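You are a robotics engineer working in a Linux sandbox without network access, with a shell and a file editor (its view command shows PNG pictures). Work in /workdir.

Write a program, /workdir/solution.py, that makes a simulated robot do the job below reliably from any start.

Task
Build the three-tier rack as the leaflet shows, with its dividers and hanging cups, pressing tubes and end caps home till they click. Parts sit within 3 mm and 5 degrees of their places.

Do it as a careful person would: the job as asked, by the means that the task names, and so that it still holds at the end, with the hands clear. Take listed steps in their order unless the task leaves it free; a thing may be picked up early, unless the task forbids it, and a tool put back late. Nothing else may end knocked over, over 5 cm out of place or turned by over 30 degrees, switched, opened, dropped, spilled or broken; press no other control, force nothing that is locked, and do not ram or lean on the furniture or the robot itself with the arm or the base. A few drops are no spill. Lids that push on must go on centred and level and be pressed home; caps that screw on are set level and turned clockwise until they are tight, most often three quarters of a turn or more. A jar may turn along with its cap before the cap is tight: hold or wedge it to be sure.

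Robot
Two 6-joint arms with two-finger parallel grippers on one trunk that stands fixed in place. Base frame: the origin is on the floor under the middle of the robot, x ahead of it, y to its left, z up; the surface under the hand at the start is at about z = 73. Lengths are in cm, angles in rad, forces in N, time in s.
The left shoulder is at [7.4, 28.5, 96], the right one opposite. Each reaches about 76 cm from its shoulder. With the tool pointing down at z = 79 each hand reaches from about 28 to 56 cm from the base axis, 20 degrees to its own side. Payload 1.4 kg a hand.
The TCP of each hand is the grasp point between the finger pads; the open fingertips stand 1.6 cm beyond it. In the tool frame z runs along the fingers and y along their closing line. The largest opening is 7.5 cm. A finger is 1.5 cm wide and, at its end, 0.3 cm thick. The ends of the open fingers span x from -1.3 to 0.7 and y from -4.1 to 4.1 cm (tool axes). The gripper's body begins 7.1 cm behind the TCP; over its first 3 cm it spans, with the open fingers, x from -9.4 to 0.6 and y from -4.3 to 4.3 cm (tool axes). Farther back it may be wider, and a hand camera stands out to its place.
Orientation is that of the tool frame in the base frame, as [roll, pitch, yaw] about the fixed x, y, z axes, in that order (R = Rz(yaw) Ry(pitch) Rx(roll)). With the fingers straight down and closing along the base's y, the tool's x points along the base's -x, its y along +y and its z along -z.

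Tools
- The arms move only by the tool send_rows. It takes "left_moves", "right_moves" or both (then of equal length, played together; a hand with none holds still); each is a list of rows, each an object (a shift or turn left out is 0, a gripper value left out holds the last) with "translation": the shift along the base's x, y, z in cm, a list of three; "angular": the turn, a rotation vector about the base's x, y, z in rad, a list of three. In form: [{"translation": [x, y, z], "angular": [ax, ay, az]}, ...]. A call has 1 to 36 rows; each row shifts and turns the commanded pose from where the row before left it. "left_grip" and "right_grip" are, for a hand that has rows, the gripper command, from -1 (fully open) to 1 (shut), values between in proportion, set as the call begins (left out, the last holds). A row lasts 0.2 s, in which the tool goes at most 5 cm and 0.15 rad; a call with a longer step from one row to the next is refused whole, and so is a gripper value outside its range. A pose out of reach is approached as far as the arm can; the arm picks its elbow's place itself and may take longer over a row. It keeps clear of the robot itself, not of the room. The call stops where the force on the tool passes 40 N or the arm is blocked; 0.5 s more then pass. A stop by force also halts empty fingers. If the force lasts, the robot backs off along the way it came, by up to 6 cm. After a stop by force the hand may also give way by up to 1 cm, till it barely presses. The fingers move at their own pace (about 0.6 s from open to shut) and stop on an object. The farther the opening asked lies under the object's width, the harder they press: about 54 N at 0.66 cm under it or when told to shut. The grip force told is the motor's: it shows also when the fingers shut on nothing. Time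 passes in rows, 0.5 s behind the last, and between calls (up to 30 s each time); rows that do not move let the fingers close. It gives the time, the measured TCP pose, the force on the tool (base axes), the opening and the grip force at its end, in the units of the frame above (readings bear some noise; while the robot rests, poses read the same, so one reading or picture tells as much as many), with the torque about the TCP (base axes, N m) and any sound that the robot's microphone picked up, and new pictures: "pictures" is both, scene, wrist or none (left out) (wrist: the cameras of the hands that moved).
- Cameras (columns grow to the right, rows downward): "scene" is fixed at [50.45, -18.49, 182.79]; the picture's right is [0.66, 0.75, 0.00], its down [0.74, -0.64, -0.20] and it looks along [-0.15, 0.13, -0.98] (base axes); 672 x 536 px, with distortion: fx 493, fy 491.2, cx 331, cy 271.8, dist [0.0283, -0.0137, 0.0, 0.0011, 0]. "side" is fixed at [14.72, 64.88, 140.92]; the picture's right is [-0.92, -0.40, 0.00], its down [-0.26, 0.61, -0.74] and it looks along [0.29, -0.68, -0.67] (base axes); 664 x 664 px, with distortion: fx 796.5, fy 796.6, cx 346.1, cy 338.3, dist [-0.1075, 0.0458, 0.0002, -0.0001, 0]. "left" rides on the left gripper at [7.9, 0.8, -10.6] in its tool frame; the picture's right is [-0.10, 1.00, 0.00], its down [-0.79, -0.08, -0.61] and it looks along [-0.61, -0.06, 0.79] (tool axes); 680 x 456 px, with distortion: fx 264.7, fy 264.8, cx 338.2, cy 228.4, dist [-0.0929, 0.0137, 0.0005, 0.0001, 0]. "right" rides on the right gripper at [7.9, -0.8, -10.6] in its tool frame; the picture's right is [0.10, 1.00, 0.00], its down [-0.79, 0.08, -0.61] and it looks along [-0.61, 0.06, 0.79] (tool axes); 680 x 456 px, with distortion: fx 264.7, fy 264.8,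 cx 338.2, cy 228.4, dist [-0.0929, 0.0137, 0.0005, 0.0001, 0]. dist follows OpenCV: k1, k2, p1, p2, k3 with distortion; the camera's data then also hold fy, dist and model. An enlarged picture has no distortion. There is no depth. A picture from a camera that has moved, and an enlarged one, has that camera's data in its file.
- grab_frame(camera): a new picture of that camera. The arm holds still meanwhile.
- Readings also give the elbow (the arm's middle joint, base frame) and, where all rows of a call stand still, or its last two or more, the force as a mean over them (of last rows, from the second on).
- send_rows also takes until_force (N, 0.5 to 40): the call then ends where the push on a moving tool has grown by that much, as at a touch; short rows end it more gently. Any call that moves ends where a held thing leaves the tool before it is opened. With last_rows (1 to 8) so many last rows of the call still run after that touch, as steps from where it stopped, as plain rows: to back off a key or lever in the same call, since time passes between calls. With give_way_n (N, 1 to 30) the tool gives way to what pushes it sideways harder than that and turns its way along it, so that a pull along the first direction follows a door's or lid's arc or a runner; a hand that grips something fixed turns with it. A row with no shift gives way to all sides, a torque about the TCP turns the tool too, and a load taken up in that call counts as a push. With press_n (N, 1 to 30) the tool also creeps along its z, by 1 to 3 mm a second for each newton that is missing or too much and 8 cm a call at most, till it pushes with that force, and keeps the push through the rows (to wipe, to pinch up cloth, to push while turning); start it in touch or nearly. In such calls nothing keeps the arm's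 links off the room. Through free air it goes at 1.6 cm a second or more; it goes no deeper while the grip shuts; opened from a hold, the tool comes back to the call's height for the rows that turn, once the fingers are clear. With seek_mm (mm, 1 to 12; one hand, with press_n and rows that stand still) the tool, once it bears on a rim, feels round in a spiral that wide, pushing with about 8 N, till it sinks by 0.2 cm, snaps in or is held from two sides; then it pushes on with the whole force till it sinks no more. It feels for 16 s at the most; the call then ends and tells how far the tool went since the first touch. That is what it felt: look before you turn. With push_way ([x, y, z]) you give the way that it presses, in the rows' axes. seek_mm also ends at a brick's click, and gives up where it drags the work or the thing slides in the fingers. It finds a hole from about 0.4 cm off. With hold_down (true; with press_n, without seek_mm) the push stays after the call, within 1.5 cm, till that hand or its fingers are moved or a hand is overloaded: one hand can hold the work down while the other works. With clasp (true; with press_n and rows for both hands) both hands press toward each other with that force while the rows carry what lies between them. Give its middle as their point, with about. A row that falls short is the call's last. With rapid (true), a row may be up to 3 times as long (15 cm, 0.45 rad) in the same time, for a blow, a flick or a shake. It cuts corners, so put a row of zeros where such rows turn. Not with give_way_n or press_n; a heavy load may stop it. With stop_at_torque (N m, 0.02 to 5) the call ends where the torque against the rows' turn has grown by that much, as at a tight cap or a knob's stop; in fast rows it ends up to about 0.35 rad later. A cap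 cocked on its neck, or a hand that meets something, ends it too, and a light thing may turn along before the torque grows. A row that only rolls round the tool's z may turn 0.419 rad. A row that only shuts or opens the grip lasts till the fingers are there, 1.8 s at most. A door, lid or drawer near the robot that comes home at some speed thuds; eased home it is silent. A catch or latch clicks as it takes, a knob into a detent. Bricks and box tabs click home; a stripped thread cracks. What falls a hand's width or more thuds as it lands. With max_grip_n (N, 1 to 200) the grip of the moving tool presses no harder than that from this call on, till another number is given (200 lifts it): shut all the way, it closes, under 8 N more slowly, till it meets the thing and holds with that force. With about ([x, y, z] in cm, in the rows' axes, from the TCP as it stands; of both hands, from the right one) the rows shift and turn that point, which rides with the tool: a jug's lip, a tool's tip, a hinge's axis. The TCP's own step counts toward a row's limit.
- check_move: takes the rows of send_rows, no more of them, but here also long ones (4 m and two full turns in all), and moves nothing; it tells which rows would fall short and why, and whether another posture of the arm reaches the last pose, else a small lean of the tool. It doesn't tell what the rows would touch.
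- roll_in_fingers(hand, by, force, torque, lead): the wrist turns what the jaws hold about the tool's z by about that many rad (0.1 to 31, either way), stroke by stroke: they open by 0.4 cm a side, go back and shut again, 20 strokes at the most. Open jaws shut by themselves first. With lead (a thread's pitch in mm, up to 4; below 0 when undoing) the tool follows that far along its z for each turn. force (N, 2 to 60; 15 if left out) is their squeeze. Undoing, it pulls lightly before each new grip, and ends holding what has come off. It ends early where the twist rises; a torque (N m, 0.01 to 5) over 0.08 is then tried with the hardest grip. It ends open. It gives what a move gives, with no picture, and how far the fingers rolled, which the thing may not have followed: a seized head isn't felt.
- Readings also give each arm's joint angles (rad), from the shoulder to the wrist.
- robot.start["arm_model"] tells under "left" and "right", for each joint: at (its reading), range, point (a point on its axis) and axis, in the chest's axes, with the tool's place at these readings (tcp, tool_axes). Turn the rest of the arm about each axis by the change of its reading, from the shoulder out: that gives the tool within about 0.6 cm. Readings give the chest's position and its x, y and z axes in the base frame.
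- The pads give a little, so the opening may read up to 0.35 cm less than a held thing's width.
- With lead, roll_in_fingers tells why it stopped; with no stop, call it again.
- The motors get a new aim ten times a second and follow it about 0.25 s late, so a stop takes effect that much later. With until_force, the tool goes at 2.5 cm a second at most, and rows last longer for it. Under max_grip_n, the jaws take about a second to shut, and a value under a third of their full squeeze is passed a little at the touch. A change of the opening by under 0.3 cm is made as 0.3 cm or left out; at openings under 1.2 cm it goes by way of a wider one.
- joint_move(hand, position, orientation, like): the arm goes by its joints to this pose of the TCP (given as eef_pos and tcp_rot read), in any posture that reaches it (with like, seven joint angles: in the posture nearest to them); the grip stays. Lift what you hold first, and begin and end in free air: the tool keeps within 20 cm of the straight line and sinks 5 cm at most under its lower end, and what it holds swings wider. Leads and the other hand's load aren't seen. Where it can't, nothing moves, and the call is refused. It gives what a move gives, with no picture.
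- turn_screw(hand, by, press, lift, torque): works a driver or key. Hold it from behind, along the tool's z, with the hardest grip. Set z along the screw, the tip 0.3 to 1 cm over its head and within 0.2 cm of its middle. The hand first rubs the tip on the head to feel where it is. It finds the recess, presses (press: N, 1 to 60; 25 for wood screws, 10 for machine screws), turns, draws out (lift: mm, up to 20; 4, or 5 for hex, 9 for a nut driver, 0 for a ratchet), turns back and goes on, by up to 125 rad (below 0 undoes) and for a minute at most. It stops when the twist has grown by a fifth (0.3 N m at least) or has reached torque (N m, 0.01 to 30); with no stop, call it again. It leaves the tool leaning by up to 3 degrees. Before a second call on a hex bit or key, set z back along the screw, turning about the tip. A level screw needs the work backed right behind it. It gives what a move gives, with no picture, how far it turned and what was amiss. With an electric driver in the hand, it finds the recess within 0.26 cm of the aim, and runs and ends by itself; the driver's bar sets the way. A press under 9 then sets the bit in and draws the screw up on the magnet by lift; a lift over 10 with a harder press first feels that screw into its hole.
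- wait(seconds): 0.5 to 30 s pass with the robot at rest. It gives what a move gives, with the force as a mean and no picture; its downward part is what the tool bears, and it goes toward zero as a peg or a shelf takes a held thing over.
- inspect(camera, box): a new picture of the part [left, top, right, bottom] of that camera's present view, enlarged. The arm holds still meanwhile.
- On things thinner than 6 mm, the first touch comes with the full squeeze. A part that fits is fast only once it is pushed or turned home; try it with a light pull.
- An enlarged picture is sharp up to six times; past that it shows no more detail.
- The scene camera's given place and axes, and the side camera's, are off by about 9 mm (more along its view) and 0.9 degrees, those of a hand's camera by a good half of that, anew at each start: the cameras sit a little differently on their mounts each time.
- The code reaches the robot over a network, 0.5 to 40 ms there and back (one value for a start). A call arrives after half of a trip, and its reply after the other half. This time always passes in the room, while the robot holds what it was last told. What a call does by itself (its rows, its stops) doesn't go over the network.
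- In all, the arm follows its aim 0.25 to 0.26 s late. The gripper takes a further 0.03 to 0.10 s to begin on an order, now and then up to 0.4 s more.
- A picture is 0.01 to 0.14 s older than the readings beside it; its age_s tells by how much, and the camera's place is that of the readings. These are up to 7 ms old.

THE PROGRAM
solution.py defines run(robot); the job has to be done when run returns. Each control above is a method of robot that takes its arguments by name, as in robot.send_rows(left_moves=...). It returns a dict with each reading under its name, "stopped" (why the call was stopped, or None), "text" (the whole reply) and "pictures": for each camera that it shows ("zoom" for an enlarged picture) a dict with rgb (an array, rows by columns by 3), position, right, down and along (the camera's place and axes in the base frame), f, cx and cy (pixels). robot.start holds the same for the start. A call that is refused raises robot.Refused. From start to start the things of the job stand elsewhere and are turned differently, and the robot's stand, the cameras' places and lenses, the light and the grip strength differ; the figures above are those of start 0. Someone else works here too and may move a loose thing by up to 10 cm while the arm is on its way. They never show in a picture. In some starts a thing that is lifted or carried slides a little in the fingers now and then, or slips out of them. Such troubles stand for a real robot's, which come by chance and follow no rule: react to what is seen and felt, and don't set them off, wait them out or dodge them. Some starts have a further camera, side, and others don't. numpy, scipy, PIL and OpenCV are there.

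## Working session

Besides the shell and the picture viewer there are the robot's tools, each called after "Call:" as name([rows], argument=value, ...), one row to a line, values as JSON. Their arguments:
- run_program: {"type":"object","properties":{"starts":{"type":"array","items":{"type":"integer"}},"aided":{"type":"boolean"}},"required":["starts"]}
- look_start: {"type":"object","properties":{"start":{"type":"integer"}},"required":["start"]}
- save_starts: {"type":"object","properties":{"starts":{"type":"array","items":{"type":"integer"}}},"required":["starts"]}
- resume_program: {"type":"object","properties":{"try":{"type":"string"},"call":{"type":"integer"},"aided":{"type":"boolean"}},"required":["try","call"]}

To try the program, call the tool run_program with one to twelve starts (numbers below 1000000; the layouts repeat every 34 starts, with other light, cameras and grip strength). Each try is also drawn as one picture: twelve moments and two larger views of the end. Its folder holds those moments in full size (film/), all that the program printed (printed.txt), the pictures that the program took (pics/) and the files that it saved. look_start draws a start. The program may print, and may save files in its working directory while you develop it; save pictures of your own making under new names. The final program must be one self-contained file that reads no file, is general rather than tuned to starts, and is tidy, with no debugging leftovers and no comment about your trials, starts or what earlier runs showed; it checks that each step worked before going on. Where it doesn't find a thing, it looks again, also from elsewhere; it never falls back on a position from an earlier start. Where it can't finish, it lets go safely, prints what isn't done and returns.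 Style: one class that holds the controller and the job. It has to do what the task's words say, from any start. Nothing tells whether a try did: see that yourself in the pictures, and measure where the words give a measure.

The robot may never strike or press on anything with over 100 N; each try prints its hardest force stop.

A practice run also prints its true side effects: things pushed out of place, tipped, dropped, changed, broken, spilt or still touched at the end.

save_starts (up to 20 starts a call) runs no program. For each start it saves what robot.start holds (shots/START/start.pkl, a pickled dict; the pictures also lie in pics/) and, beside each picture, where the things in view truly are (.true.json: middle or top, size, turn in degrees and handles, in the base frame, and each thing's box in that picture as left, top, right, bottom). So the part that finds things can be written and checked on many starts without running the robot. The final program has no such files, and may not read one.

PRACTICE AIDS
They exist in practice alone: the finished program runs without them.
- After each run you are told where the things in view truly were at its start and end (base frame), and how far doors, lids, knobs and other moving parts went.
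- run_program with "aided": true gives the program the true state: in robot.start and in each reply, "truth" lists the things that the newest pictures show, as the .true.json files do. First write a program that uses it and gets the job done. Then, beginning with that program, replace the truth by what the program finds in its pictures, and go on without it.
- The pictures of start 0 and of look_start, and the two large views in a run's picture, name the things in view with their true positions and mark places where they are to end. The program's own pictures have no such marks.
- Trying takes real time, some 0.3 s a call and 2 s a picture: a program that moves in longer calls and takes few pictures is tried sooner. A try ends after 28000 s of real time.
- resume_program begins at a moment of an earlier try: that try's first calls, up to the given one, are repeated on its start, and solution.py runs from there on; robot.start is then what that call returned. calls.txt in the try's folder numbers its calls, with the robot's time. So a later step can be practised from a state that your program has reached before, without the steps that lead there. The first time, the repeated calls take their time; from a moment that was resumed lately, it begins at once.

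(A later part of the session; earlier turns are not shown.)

```bash
cd /workdir && ls -la . dev dev/src && wc -l dev/src/*.py dev/*.py
```

```text
.:
total 108
drwxr-xr-x  7 agent agent  4096 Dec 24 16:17 .
drwxr-xr-x 22 root  root   4096 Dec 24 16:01 ..
drwxr-xr-x  4 agent agent  4096 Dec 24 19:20 dev
drwxr-xr-x  2 agent agent  4096 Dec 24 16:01 pics
drwxr-xr-x 34 agent agent  4096 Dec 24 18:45 runs
drwxr-xr-x 36 agent agent  4096 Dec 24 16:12 shots
-rw-r--r--  1 agent agent 71541 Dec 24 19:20 solution.py
drwxr-xr-x  3 agent agent  4096 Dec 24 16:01 start0

dev:
total 20032
drwxr-xr-x 4 agent agent    4096 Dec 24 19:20 .
drwxr-xr-x 7 agent agent    4096 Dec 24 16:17 ..
drwxr-xr-x 2 agent agent    4096 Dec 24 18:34 __pycache__
-rw-r--r-- 1 agent agent     751 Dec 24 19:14 brief.py
-rwxr-xr-x 1 agent agent     181 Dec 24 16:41 build.sh
-rw-r--r-- 1 agent agent    2591 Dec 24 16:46 bundle.py
-rw-r--r-- 1 agent agent     871 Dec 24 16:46 c1.py
-rw-r--r-- 1 agent agent    1004 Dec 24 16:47 c2.py
-rw-r--r-- 1 agent agent     472 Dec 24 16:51 c3.py
-rw-r--r-- 1 agent agent     574 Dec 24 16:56 c4.py
-rw-r--r-- 1 agent agent    1223 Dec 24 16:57 c5.py
-rw-r--r-- 1 agent agent    1570 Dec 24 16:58 c6.py
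-rw-r--r-- 1 agent agent    4850 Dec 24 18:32 devhooks.py
-rw-r--r-- 1 agent agent     713 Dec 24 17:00 devlib.py
-rw-r--r-- 1 agent agent    1878 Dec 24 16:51 exp1.py
-rw-r--r-- 1 agent agent    4054 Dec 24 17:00 exp2.py
-rw-r--r-- 1 agent agent    2832 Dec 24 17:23 exp3.py
-rw-r--r-- 1 agent agent    2863 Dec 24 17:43 exp4.py
-rw-r--r-- 1 agent agent    7781 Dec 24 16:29 f1.pkl
-rw-r--r-- 1 agent agent    1754 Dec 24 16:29 f1.py
-rw-r--r-- 1 agent agent     513 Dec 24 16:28 f2.py
-rw-r--r-- 1 agent agent   24863 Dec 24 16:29 f3.pkl
-rw-r--r-- 1 agent agent    1829 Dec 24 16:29 f3.py
-rw-r--r-- 1 agent agent    1068 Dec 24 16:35 f4.py
-rw-r--r-- 1 agent agent    1580 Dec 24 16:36 f5.py
-rw-r--r-- 1 agent agent    1929 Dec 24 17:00 fake.py
-rw-r--r-- 1 agent agent 2401309 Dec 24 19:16 g.png
-rw-r--r-- 1 agent agent    1298 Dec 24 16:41 g1.py
-rw-r--r-- 1 agent agent 1287782 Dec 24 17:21 g2.png
-rw-r--r-- 1 agent agent     646 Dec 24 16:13 grid.py
-rw-r--r-- 1 agent agent     587 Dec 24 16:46 h1.py
-rw-r--r-- 1 agent agent     276 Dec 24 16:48 h2.pkl
-rw-r--r-- 1 agent agent    1978 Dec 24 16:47 h2.py
-rw-r--r-- 1 agent agent    2424 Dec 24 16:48 h3.py
-rw-r--r-- 1 agent agent    1740 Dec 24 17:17 h4.py
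-rw-r--r-- 1 agent agent     456 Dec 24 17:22 h5.py
-rw-r--r-- 1 agent agent     131 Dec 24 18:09 hooks.py
-rw-r--r-- 1 agent agent     792 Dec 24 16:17 k1.py
-rw-r--r-- 1 agent agent  357080 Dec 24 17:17 k2.pkl
-rw-r--r-- 1 agent agent    1603 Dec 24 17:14 k2.py
-rw-r--r-- 1 agent agent    3154 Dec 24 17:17 k3.pkl
-rw-r--r-- 1 agent agent    1976 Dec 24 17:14 k3.py
-rw-r--r-- 1 agent agent     784 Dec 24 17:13 k4.py
-rw-r--r-- 1 agent agent    1538 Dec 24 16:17 kin.py
-rw-r--r-- 1 agent agent 4266112 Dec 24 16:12 m1.png
-rw-r--r-- 1 agent agent 5907193 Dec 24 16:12 m2.png
-rw-r--r-- 1 agent agent 5892008 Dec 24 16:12 m3.png
-rw-r--r-- 1 agent agent   71410 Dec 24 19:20 main.py
-rw-r--r-- 1 agent agent     556 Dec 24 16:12 mont.py
-rw-r--r-- 1 agent agent    1789 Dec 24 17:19 p1.py
-rw-r--r-- 1 agent agent    1499 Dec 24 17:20 p2.py
-rw-r--r-- 1 agent agent    1426 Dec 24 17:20 p3.py
-rw-r--r-- 1 agent agent    2445 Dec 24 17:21 p4.py
-rw-r--r-- 1 agent agent    1177 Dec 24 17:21 p5.py
-rw-r--r-- 1 agent agent    1938 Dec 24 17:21 p6.py
-rw-r--r-- 1 agent agent    2686 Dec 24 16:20 rb.py
-rw-r--r-- 1 agent agent     948 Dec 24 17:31 s1.py
-rw-r--r-- 1 agent agent     889 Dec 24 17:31 s2.py
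-rw-r--r-- 1 agent agent    1065 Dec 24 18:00 s3.py
-rw-r--r-- 1 agent agent     807 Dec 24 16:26 showlog.py
-rw-r--r-- 1 agent agent     979 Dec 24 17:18 sl.py
drwxr-xr-x 2 agent agent    4096 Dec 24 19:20 src
-rw-r--r-- 1 agent agent     725 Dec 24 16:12 summ.py
-rw-r--r-- 1 agent agent     624 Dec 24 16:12 summ2.py
-rw-r--r-- 1 agent agent    1383 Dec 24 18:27 t1.py
-rw-r--r-- 1 agent agent     444 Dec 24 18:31 t2.py
-rw-r--r-- 1 agent agent     284 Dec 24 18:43 t3.py
-rw-r--r-- 1 agent agent     729 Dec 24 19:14 t4.py
-rw-r--r-- 1 agent agent     833 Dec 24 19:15 t5.py
-rw-r--r-- 1 agent agent     876 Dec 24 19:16 t6.py
-rw-r--r-- 1 agent agent    2393 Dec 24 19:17 t7.py
-rw-r--r-- 1 agent agent    2219 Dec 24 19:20 t8.py
-rw-r--r-- 1 agent agent    8901 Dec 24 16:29 vis.py

dev/src:
total 92
drwxr-xr-x 2 agent agent  4096 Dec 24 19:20 .
drwxr-xr-x 4 agent agent  4096 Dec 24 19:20 ..
-rw-r--r-- 1 agent agent 10559 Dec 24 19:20 a_geom.py
-rw-r--r-- 1 agent agent 10968 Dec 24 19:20 b_vis.py
-rw-r--r-- 1 agent agent  4146 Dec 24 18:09 c_arm.py
-rw-r--r-- 1 agent agent  4340 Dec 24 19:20 d_parts.py
-rw-r--r-- 1 agent agent 18346 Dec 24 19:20 e_core.py
-rw-r--r-- 1 agent agent  7395 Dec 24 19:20 f_find.py
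-rw-r--r-- 1 agent agent 15656 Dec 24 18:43 g_job.py
   252 dev/src/a_geom.py
   232 dev/src/b_vis.py
    93 dev/src/c_arm.py
    95 dev/src/d_parts.py
   371 dev/src/e_core.py
   124 dev/src/f_find.py
   298 dev/src/g_job.py
    12 dev/brief.py
    41 dev/bundle.py
    16 dev/c1.py
    17 dev/c2.py
     6 dev/c3.py
     9 dev/c4.py
    18 dev/c5.py
    21 dev/c6.py
    65 dev/devhooks.py
    15 dev/devlib.py
    35 dev/exp1.py
    60 dev/exp2.py
    52 dev/exp3.py
    47 dev/exp4.py
    35 dev/f1.py
    11 dev/f2.py
    30 dev/f3.py
    17 dev/f4.py
    19 dev/f5.py
    30 dev/fake.py
    18 dev/g1.py
    10 dev/grid.py
    10 dev/h1.py
    34 dev/h2.py
    38 dev/h3.py
    30 dev/h4.py
     9 dev/h5.py
     6 dev/hooks.py
    18 dev/k1.py
    20 dev/k2.py
    29 dev/k3.py
    11 dev/k4.py
    36 dev/kin.py
  1465 dev/main.py
    13 dev/mont.py
    29 dev/p1.py
    29 dev/p2.py
    27 dev/p3.py
    42 dev/p4.py
    22 dev/p5.py
    32 dev/p6.py
    50 dev/rb.py
    11 dev/s1.py
    16 dev/s2.py
    16 dev/s3.py
    13 dev/showlog.py
    13 dev/sl.py
    13 dev/summ.py
    13 dev/summ2.py
    18 dev/t1.py
     8 dev/t2.py
     5 dev/t3.py
    15 dev/t4.py
    18 dev/t5.py
    14 dev/t6.py
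    31 dev/t7.py
    28 dev/t8.py
   152 dev/vis.py
  4383 total
```

```bash
cd /workdir && cat dev/src/a_geom.py dev/src/b_vis.py
```

```text
"""Builds the three-tier rack with two arms.

Every part has an edge model. The models are fitted to the pictures, and a
Kalman filter joins the fits into one estimate of the parts, the cameras'
mounts and the arms' joint errors. Each part is picked up, lined up by sight,
pressed home and checked. Lengths are in cm, angles in rad, forces in N.
"""
from functools import cache
from itertools import product
from types import SimpleNamespace

import cv2
import numpy as np
from numpy.linalg import inv, norm
from scipy.sparse.csgraph import dijkstra
from scipy.spatial import ConvexHull
from scipy.spatial.transform import Rotation

DEG = np.pi / 180
UP = np.array([0., 0., 1.])
TABLE, MAT = 73.6, (18.0, 43.0)
Record = type("Record", (SimpleNamespace,), {"__eq__": object.__eq__})


# ---------------------------------------------------------------- poses

def unit(v):
    return v / (norm(v, axis=-1, keepdims=True) + 1e-12)


def pose(place=(0, 0, 0), turn=(0, 0, 0)):
    """The 4 x 4 matrix of a place and a rotation vector."""
    T = np.eye(4)
    T[:3, :3] = cv2.Rodrigues(np.array(turn, float))[0]
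    T[:3, 3] = place
    return T


def frame(axes, place):
    """The 4 x 4 matrix of a place and three axes, made orthonormal."""
    return pose(place, Rotation.from_matrix(np.transpose(axes)).as_rotvec())


def twist(T):
    """Place and rotation vector of a pose, as six numbers."""
    return np.r_[T[:3, 3], Rotation.from_matrix(T[:3, :3]).as_rotvec()]


def gap(A, B):
    """The shift and the turn that lead from pose A to pose B."""
    return B[:3, 3] - A[:3, 3], Rotation.from_matrix(B[:3, :3] @ A[:3, :3].T).as_rotvec()


def shifted(T, by):
    return pose(by) @ T


def apply(T, points):
    return np.asarray(points) @ T[:3, :3].T + T[:3, 3]


def carried(poses, points):
    """The points as each of many poses places them."""
    return points @ poses[:, :3, :3].transpose(0, 2, 1) + poses[:, None, :3, 3]


def adjoint(T):
    R = T[:3, :3]
    return np.block([[R, np.cross(T[:3, 3], R.T).T], [np.zeros((3, 3)), R]])


def downward(yaw, tilt):
    """Tool axes: fingers down, then leant forward by tilt, facing yaw."""
    return pose(turn=yaw * UP) @ pose(turn=(0, np.pi - tilt, 0))


# ---------------------------------------------------------------- shapes

def ring(radius, z, centre=(0, 0), count=32):
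    angle = np.arange(count) * 2 * np.pi / count
    return np.c_[centre + radius * np.c_[np.cos(angle), np.sin(angle)], np.full(count, z)]


def rounded(a, b, radius, z, centre=(0, 0)):
    """A rectangle of half sides a and b with round corners."""
    angle = (np.arange(4)[:, None] + np.linspace(0, 1, 5)).ravel() * np.pi / 2
    corner = np.repeat([(1, 1), (-1, 1), (-1, -1), (1, -1)], 5, 0) * (a - radius, b - radius)
    return np.c_[centre + corner + radius * np.c_[np.cos(angle), np.sin(angle)], np.full(20, z)]


def loft(rings, pitch=0.22):
    """Points on the convex edges of the skin through the rings.

    A row holds the point, the normals of its two faces, whether the edge is
    sharp, and the point at which its visibility is tested.
    """
    V = np.array(rings)
    W = np.roll(V, -1, 1)
    normal = unit(np.cross(W[:-1] - V[1:], W[1:] - V[:-1]))
    middle = (V[:-1] + V[1:] + W[:-1] + W[1:]) / 4
    around = V[1:-1], W[1:-1], normal[:-1], normal[1:], middle[1:] - middle[:-1]
    across = V[:-1], V[1:], np.roll(normal, 1, 1), normal, middle - np.roll(middle, 1, 1)
    A, B, n1, n2, step = (np.r_[a.reshape(-1, 3), b.reshape(-1, 3)] for a, b in zip(around, across))
    bend = (n1 * n2).sum(1)
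    convex = ((n2 - n1) * step).sum(1) > 1e-4
    count = np.maximum(np.round(norm(B - A, axis=1) / pitch), 1).astype(int) * convex
    i = np.repeat(np.arange(len(A)), count)
    t = (np.arange(len(i)) - (np.cumsum(count) - count)[i] + 0.5) / count[i]
    P = A[i] + t[:, None] * (B - A)[i]
    return np.c_[P, n1[i], n2[i], bend[i] < np.cos(35 * DEG), P]


def corners(low, high):
    return np.array(list(product(*zip(low, high))), float)


def solid(points):
    """The convex hull of points, as bounding planes and as a bounding box."""
    low, high = points.min(0), points.max(0)
    return Record(planes=np.unique(ConvexHull(points).equations.round(4), axis=0), points=points,
                  centre=(low + high) / 2, half=(high - low) / 2)


def skin(points, pitch):
    """Points about a pitch apart all over the convex hull of points."""
    cloud = [points]
    for triangle in points[ConvexHull(points).simplices]:
        n = int(2 * norm(triangle - np.roll(triangle, 1, 0), axis=1).max() / pitch) + 1
        cloud.append(np.array([(i, j, n - i - j) for i in range(n + 1) for j in range(n + 1 - i)]) @ triangle / n)
    cloud = np.vstack(cloud)
    return cloud[np.unique((cloud / pitch).round(), axis=0, return_index=True)[1]]


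def shape(edges, *bodies):
    """Edges to be fitted, and convex bodies that hide and obstruct."""
    points = np.vstack(bodies)
    low, high = points.min(0), points.max(0)
    return Record(edges=np.vstack(edges or [np.zeros((0, 13))]), solids=[solid(body) for body in bodies],
                  box=corners(low, high), centre=(low + high) / 2, points=points)


def block(a, b, low, high, centre=(0, 0)):
    square = np.array([(1, 1), (-1, 1), (-1, -1), (1, -1)])
    return [np.c_[centre + square * (a, b) * k, np.full(4, z)]
            for k, z in ((0, low), (1, low), (1, high), (0, high))]


def walls(a, b, thick, height):
    """The floor and the four walls of an open box, as convex bodies."""
    wall = [corners((a - thick, 0.3 - b, 0), (a, b - 0.3, height)),
            corners((0.3 - a, b - thick, 0), (a - 0.3, b, height))]
    floor = corners((0.3 - a, 0.3 - b, 0), (a - 0.3, b - 0.3, 0.3))
    return wall + [w * (-1, -1, 1) for w in wall] + [floor]


def turned(*sections):
    """A round part from the (radius, height) outlines of its convex sections."""
    outline = [point for section in sections for point in section]
    outline = [(0, outline[0][1])] + outline + [(0, outline[-1][1])]
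    return shape([loft([ring(r, z) for r, z in outline], 0.15)],
                 *(np.vstack([ring(r, z, count=8) for r, z in section]) for section in sections))


TRAY_HEIGHT, TRAY_FLOOR = 3.6, 0.4
SOCKETS = [(x * 8.975, y * 4.0) for x, y in product((1, -1), repeat=2)]


def tray_shape():
    """Its origin is the middle of the bottom; the long walls run along x."""
    a, b, thick, top = 8.0, 5.5, 0.25, TRAY_HEIGHT
    edges = [loft([rounded(a - 1, b - 1, 0.6, 0), rounded(a, b, 0.6, 0), rounded(a, b, 0.6, top - 0.03),
                   rounded(a - thick, b - thick, 0.35, top - 0.03),
                   rounded(a - thick, b - thick, 0.35, TRAY_FLOOR)], 0.3)]
    edges[0] = edges[0][(abs(edges[0][:, 0]) < a - 0.1) | (abs(abs(edges[0][:, 1]) - 4) > 0.9)]
    bodies = walls(a, b, thick, top - 0.03)
    for centre in SOCKETS:
        outline = (0.765, 0), (1.175, 0), (1.175, top), (0.765, top), (0.57, top - 0.18), (0.57, 2)
        socket = loft([ring(r, z, centre) for r, z in outline])
        socket[socket[:, 2] > top - 0.2, 12] = top
        edges.append(socket[abs(socket[:, 0]) > a + 0.1])
        bodies.append(np.r_[ring(1.175, 0, centre, 10), ring(1.175, top, centre, 10)])
    return shape(edges, *bodies)


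def tube_shape(length):
    """Its origin is the middle of the lower shoulder."""
    return turned([(0.33, -1.5), (0.55, -1.27), (0.55, 0)], [(0.8, 0), (0.8, length)],
                  [(0.55, length), (0.55, length + 0.8), (0.3, length + 1.2)])


def cap_shape():
    """Its origin is the middle of the head's underside; the dome shows no creases."""
    cap = turned([(0.38, -1.2), (0.55, -1.0), (0.55, 0)], [(1.05, 0), (1.05, 1.2), (0.85, 1.6), (0.4, 1.8)])
    cap.edges[cap.edges[:, 2] > 0.5, 9] = 0
    return cap


def cup_shape():
    """Its origin is the middle of the bottom; the hook is on the +y side."""
    a, b, thick, rim, top = 2.5, 1.69, 0.23, 4.54, 4.84
    body = [rounded(a - 1, b - 1, 0.48, 0), rounded(a, b, 0.48, 0), rounded(a, b, 0.48, rim),
            rounded(a - thick, b - thick, 0.25, rim), rounded(a - thick, b - thick, 0.25, 0.3)]
    roof, lip = block(1.41, 0.48, top - 0.25, top, (0, 1.925)), block(1.41, 0.13, 3, top - 0.25, (0, 2.275))
    hook = np.r_[loft(roof, 0.1), loft(lip, 0.1)]
    hook = hook[(abs(hook[:, 2] - top + 0.25) > 0.01) | (hook[:, 1] < 2.1)]
    hook = hook[(hook[:, 2] > 3.6) | (hook[:, 1] > 2.4)]
    return shape([loft(body, 0.15), hook], *walls(a, b, thick, rim), np.vstack(roof), np.vstack(lip))


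def slab_shape(a, b, height, bevel=0):
    rings = block(a - bevel, b - bevel, bevel, height - bevel)
    return shape([loft(rings)], corners((-a, -b, 0), (a, b, height)))


FINGER = [(-4.55, 1.02, -4.76, 1.72), (-1.4, 0.83, -2.73, 0.63), (0.2, 0.71, -1.72, 0.41), (1.55, 0.63, -0.49, 0.28)]


def finger_rings(width):
    """Sections of the +y finger, from FINGER's height, two sides and thickness."""
    return [np.array([(near, width / 2 + thick, z), (far, width / 2 + 0.3 * thick, z),
                      (far, width / 2, z), (near, width / 2, z)]) for z, near, far, thick in FINGER]


def finger_edges(width):
    """The fingers' outline as their own camera sees it."""
    rings = finger_rings(width)
    edges = loft(rings + [np.tile(rings[-1].mean(0), (4, 1))], 0.1)
    x, y, z = edges[:, :3].T
    edges = edges[np.where(x > 0, y > width / 2 + 0.01, z > -2.5)]
    return np.r_[edges, edges * np.r_[np.tile((1, -1, 1), 3), 1, 1, -1, 1]]


@cache
def hand_shape(width, side):
    """Fingers, gripper body, wrist motors, and last the camera on its stick."""
    y = width / 2
    rings = [corners((-9.5, y, -7.6), (1.0, y + 2.7, -6))] + finger_rings(width)
    rings[1][1, 1] = y + 1.9
    finger = [np.r_[rings[0], rings[1]], np.r_[rings[1], rings[2]],
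              np.r_[rings[2], rings[4], rings[4] + (0, 0, 0.05)]]
    return shape([], *finger, *(f * (1, -1, 1) for f in finger),
                 corners((-9.5, -4.6, -9.4), (1.0, 4.6, -6.8)), corners((-7.6, -3.3, -22), (-1.2, 3.3, -9)),
                 corners((-2, side * 0.8 - 0.7, -13.5), (8, side * 0.8 + 0.7, -12)),
                 corners((6.9, side * 0.8 - 1.4, -14.1), (10.3, side * 0.8 + 1.4, -10.6)))


@cache
def hand_skin(side):
    """Points on the shut hand, and how each moves as the fingers open."""
    points = [skin(s.points, pitch) for s, pitch in zip(hand_shape(0, side).solids, (2, 1.2, 0.6) * 2 + (2.5, 3, 2, 2))]
    opening = np.repeat([0.5] * 3 + [-0.5] * 3 + [0] * 4, list(map(len, points)))
    return np.vstack(points), opening[:, None] * (0, 1, 0)


# ---------------------------------------------------------------- pictures

def lens(picture):
    """A picture with its lens data; camera points map to it by project."""
    rgb = picture["rgb"]
    return Record(rgb=rgb, size=np.array(rgb.shape[1::-1]), dist=picture.get("dist"), blurs={},
                  f=np.array([picture["f"], picture.get("fy", picture["f"])]),
                  c=np.array([picture["cx"], picture["cy"]]) - 0.5)


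def camera_pose(picture):
    return frame([picture[k] for k in ("right", "down", "along")], picture["position"])


def project(view, points):
    u = points[..., :2] / np.maximum(points[..., 2:], 0.5)
    if view.dist is not None:
        k1, k2, p1, p2 = view.dist[:4]
        x, y = u[..., 0], u[..., 1]
        r2 = np.minimum(x * x + y * y, 4)
        k = 1 + k1 * r2 + k2 * r2 * r2
        u = np.stack([x * k + 2 * p1 * x * y + p2 * (r2 + 2 * x * x),
                      y * k + 2 * p2 * x * y + p1 * (r2 + 2 * y * y)], -1)
    return u * view.f + view.c


GAMMA = 1.8


def blurred(view, sigma):
    if sigma not in view.blurs:
        view.blurs[sigma] = cv2.GaussianBlur(((view.rgb.astype(np.float32) + 20) / 128) ** GAMMA, (0, 0), sigma)
    return view.blurs[sigma]


def sample(image, pixels):
    pixels = pixels.astype(np.float32)
    return cv2.remap(image, pixels[..., 0], pixels[..., 1], cv2.INTER_LINEAR,
                     borderMode=cv2.BORDER_REPLICATE)


def hidden(points, blockers):
    """Which points, in camera axes, lie behind a (pose, solids) blocker."""
    out = np.zeros(len(points), bool)
    rays = unit(points)
    for T, solids in blockers:
        centres = apply(T, [s.centre for s in solids])
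        radii = norm([s.half for s in solids], axis=1)
        near = (rays @ centres.T) ** 2 > (centres ** 2).sum(1) - radii ** 2
        for k in np.flatnonzero(near.any(0)):
            i = np.flatnonzero(near[:, k] & ~out)
            normals = solids[k].planes[:, :3] @ T[:3, :3].T
            room = normals @ T[:3, 3] - solids[k].planes[:, 3] - 0.04
            rate = points[i] @ normals.T
            t = room / np.where(abs(rate) < 1e-9, 1e-9, rate)
            out[i] = np.where(rate < 0, t, 0).max(1) < np.where(rate >= 0, t, 1).min(1)
    return out


def outline(view, T, edges, up, blockers=()):
    """The edge points that show when the shape has pose T in camera axes.

    Each gets its normal in the picture, and the side that should be the
    brighter one because it faces up (0 where that is unknown).
    """
    eye = unit(inv(T)[:3, 3] - edges[:, :3])
    a, b = (eye * edges[:, 3:6]).sum(1), (eye * edges[:, 6:9]).sum(1)
    keep = np.where(edges[:, 9] > 0, np.maximum(a, b) > 0.03, a * b < 0)
    X = apply(T, edges[:, :3])
    u = project(view, X[keep])
    keep[keep] = (X[keep, 2] > 2) & (u > 4).all(1) & (u < view.size - 5).all(1)
    keep[keep] = ~hidden(apply(T, edges[keep, 10:]), blockers)
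    edges, X, a, b = edges[keep], X[keep], a[keep], b[keep]
    tangent = unit(np.cross(edges[:, 3:6], edges[:, 6:9])) @ T[:3, :3].T
    tangent = unit(project(view, X + 0.02 * tangent) - project(view, X))
    l1, l2 = edges[:, 3:6] @ up, edges[:, 6:9] @ up
    light = np.where(a > 0.1, l1, 0.6 * (l2 < 0.6) * l2 / 0.6) - np.where(b > 0.1, l2, (l1 < 0.6) * l1)
    return Record(points=edges[:, :3], normals=tangent[:, ::-1] * (1, -1), kept=keep,
                  bright=np.sign(light) * (abs(light) > 0.25) * edges[:, 9])


def find_edges(view, pixels, line, reach):
    """Offset and contrast of the likeliest picture edge along each normal."""
    sigma = 0.8 if reach < 4 else 1.2 if reach < 8 else 1.8
    steps = np.arange(-reach - 2, reach + 3)
    path = pixels[:, None] + steps[:, None] * line.normals[:, None]
    side = 2 * sigma * line.normals[:, None, ::-1] * (1, -1)
    strips = [sample(blurred(view, sigma), path + k * side) for k in (-1, 0, 1)]
    total = sum(strips)
    light = total.mean(1, keepdims=True) / 3 * GAMMA
    slope = (total[:, 2:] - total[:, :-2]) / 6 / light
    skew = (strips[2] - strips[0])[:, 1:-1] / (4 * sigma) / light
    strength = np.sqrt((slope ** 2).mean(-1)) * sigma
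    merit = strength - 1.5 * np.sqrt((skew ** 2).mean(-1)) * sigma
    merit *= np.where(line.bright[:, None] * slope.mean(-1) < 0, 0.3, 1)
    peak = (strength[:, 1:-1] >= strength[:, :-2]) & (strength[:, 1:-1] > strength[:, 2:])
    merit = np.clip(merit[:, 1:-1], 0, 0.05) * peak
    best = (merit * np.exp(-1.4 * (steps[2:-2] / reach) ** 2)).argmax(1)
    rows = np.arange(len(pixels))
    a, b, c = (strength[rows, best + k] for k in range(3))
    fine = np.clip((a - c) / np.minimum(2 * (a - 2 * b + c), -1e-6), -0.5, 0.5)
    return best - reach + fine, merit[rows, best]


def edge_maps(view, shrink):
    """Edge strength for 16 signed and 8 unsigned directions, spread a little."""
    key = "maps", shrink
    if key not in view.blurs:
        image = cv2.resize(cv2.log(blurred(view, 1.2)) / GAMMA, None, fx=1 / shrink, fy=1 / shrink,
                           interpolation=cv2.INTER_AREA)
        gx, gy = (cv2.Sobel(image, -1, *order, scale=1 / 8) for order in ((1, 0), (0, 1)))
        xx, yy, xy = (gx * gx).mean(-1), (gy * gy).mean(-1), (gx * gy).mean(-1)
        size = np.sqrt(np.hypot(xx - yy, 2 * xy))
        angle = np.arctan2(2 * xy, xx - yy) / 2
        angle += np.pi * (gx.mean(-1) * np.cos(angle) + gy.mean(-1) * np.sin(angle) < 0)
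        sector, size = angle * 8 / np.pi, size ** 2 / (size ** 2 + 0.02 ** 2)
        maps = [size * np.clip(1.7 - abs((sector - k + 8) % 16 - 8), 0, 1) for k in range(16)]
        maps += [maps[k] + maps[k + 8] for k in range(8)]
        view.blurs[key] = np.stack([cv2.GaussianBlur(cv2.dilate(m.astype(np.float32), None), (0, 0), 0.8)
                                    for m in maps])
    return view.blurs[key]


def edge_score(view, shrink, points, line, pick):
    """Mean edge strength under each set of camera points."""
    maps = edge_maps(view, shrink)
    normals, bright = line.normals[pick], line.bright[pick]
    sector = np.round(np.arctan2(normals[:, 1], normals[:, 0]) * 8 / np.pi).astype(int)
    sector = np.where(bright == 0, 16 + sector % 8, (sector + 8 * (bright < 0)) % 16)
    u = np.floor((project(view, points) + 0.5) / shrink).astype(int)
    return maps[sector, u[..., 1].clip(0, maps.shape[1] - 1), u[..., 0].clip(0, maps.shape[2] - 1)].mean(-1)


def coarse_search(view, T, cov, line, blur):
    """The best twist out of rounds of random ones, drawn ever closer."""
    rng = np.random.default_rng(0)
    pick = rng.permutation(len(line.points))[:130]
    root = np.linalg.cholesky(cov)
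    draws = 1.3 * rng.normal(size=(3000 if blur > 12 else 600, 6))
    for shrink in (8, 6, 4, 4, 2, 2)[0 if blur > 30 else 2 if blur > 8 else 4:]:
        x = draws @ root.T
        turn = T[:3, :3] @ Rotation.from_rotvec(x[:, 3:]).as_matrix()
        points = line.points[pick] @ turn.transpose(0, 2, 1) + apply(T, x[:, :3])[:, None]
        score = edge_score(view, shrink, points, line, pick) - 0.002 * (draws ** 2).sum(1)
        best = draws[np.argsort(-score)[:25]]
        spread = 0.4 * np.cov(best.T) + 0.0004 * np.eye(6)
        draws = np.r_[best, best[rng.integers(0, 12, 700)] + rng.multivariate_normal(np.zeros(6), spread, 700)]
    return root @ draws[0]


def pixel_rates(view, T, line):
    """The edge points' pixels, and their motion along the normals per twist."""
    X = apply(T, line.points)
    u = project(view, X)
    rate = np.stack([((project(view, X + 1e-3 * e) - u) * line.normals).sum(1) for e in np.eye(3)], 1)
    rate = 1e3 * rate @ T[:3, :3]
    return u, np.c_[rate, np.cross(line.points, rate)]


def fit_shape(view, prior, cov, edges, up, blockers):
    """Fits a shape's pose in camera axes, given a prior and its covariance.

    blockers(T) lists what may hide the shape when it has pose T. The result
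    holds the share of edge points that were found, and what the picture says
    about the twist from the prior, in information form.
    """
    line = outline(view, prior, edges, up, blockers(prior))
    if len(line.points) < 25:
        return None
    cov = cov + 1e-8 * np.eye(6)
    rates = pixel_rates(view, prior, line)[1]
    blur = np.sqrt(((rates @ cov) * rates).sum(1).mean())
    x = coarse_search(view, prior, cov, line, blur) if blur > 2 else np.zeros(6)
    T = prior @ pose(x[:3], x[3:])
    for stage, reach in enumerate((7, 5, 4, 3, 3)):
        if stage == 3 or (stage == 0 and blur > 2):
            line = outline(view, T, edges, up, blockers(T))
            if len(line.points) < 25:
                return None
        u, rates = pixel_rates(view, T, line)
        offset, merit = find_edges(view, u, line, reach)
        x, step = twist(inv(prior) @ T), np.zeros(6)
        for _ in range(4):
            miss = offset - rates @ step
            weight = np.minimum(merit / 0.02, 1) ** 2 / (1 + (miss / (0.2 * reach)) ** 2) ** 1.5
            weight /= 1.5 + len(weight) / 150
            info = (rates.T * weight) @ rates
            pull = (rates.T * weight) @ (offset + rates @ x)
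            step = np.linalg.solve(info + inv(cov), pull) - x
        T = T @ pose(step[:3], step[3:])
    found = (abs(offset - rates @ step) < 1.6) & (merit > 0.005)
    x = x + step
    return Record(T=T, info=info, pull=pull, quality=found.mean(), found=found, line=line,
                  surprise=np.sqrt(x @ inv(cov) @ x), blur=blur)


TINTS = {"mat": (0, 0, 0), "shade": (0, 0, -0.12), "wood": (0.21, -0.28, 0.03), "cream": (0.04, -0.08, 0.13),
         "green": (-0.23, -0.16, 0.04), "pink": (0.33, 0.05, 0.08), "yellow": (0.22, -0.62, -0.02),
         "blue": (-0.14, 0.13, 0.03), "purple": (0.15, 0.24, -0.03)}


def tints(view):
    """For each pixel, red and blue against green, and a little of the brightness."""
    logs = cv2.log(cv2.GaussianBlur(view.rgb.astype(np.float32) + 4, (0, 0), 0.7))
    return logs @ np.float32([(1, 0, 0.08), (-1, -1, 0.08), (0, 1, 0.08)])


def likeness(view, tint):
    """For each pixel, the odds that it has this tint rather than another, given the mat's grey."""
    if tint not in view.blurs:
        seen = tints(view) - view.eye.grey
        odds = {name: 1 / (0.002 + ((seen - np.float32(t)) ** 2).sum(-1)) ** 3 for name, t in TINTS.items()}
        view.blurs[tint] = odds[tint] / sum(odds.values())
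    return view.blurs[tint]


def silhouette(view, things):
    """The pixels that (pose, solids) things cover."""
    mask = np.zeros(view.size[::-1], np.uint8)
    for T, solids in things:
        for X in (apply(T, s.points) for s in solids):
            if X[:, 2].min() > 1:
                u = project(view, X).clip(-2000, 3000) * 8
                cv2.fillConvexPoly(mask, cv2.convexHull(u.round().astype(np.int32)), 1, shift=3)
    return mask > 0


def raster(a, b, z=0.0, step=0.4):
    """A level grid of points with half sides a and b."""
    return np.stack(np.broadcast_arrays(np.arange(-a, a, step)[:, None], np.arange(-b, b, step), z), -1)
```

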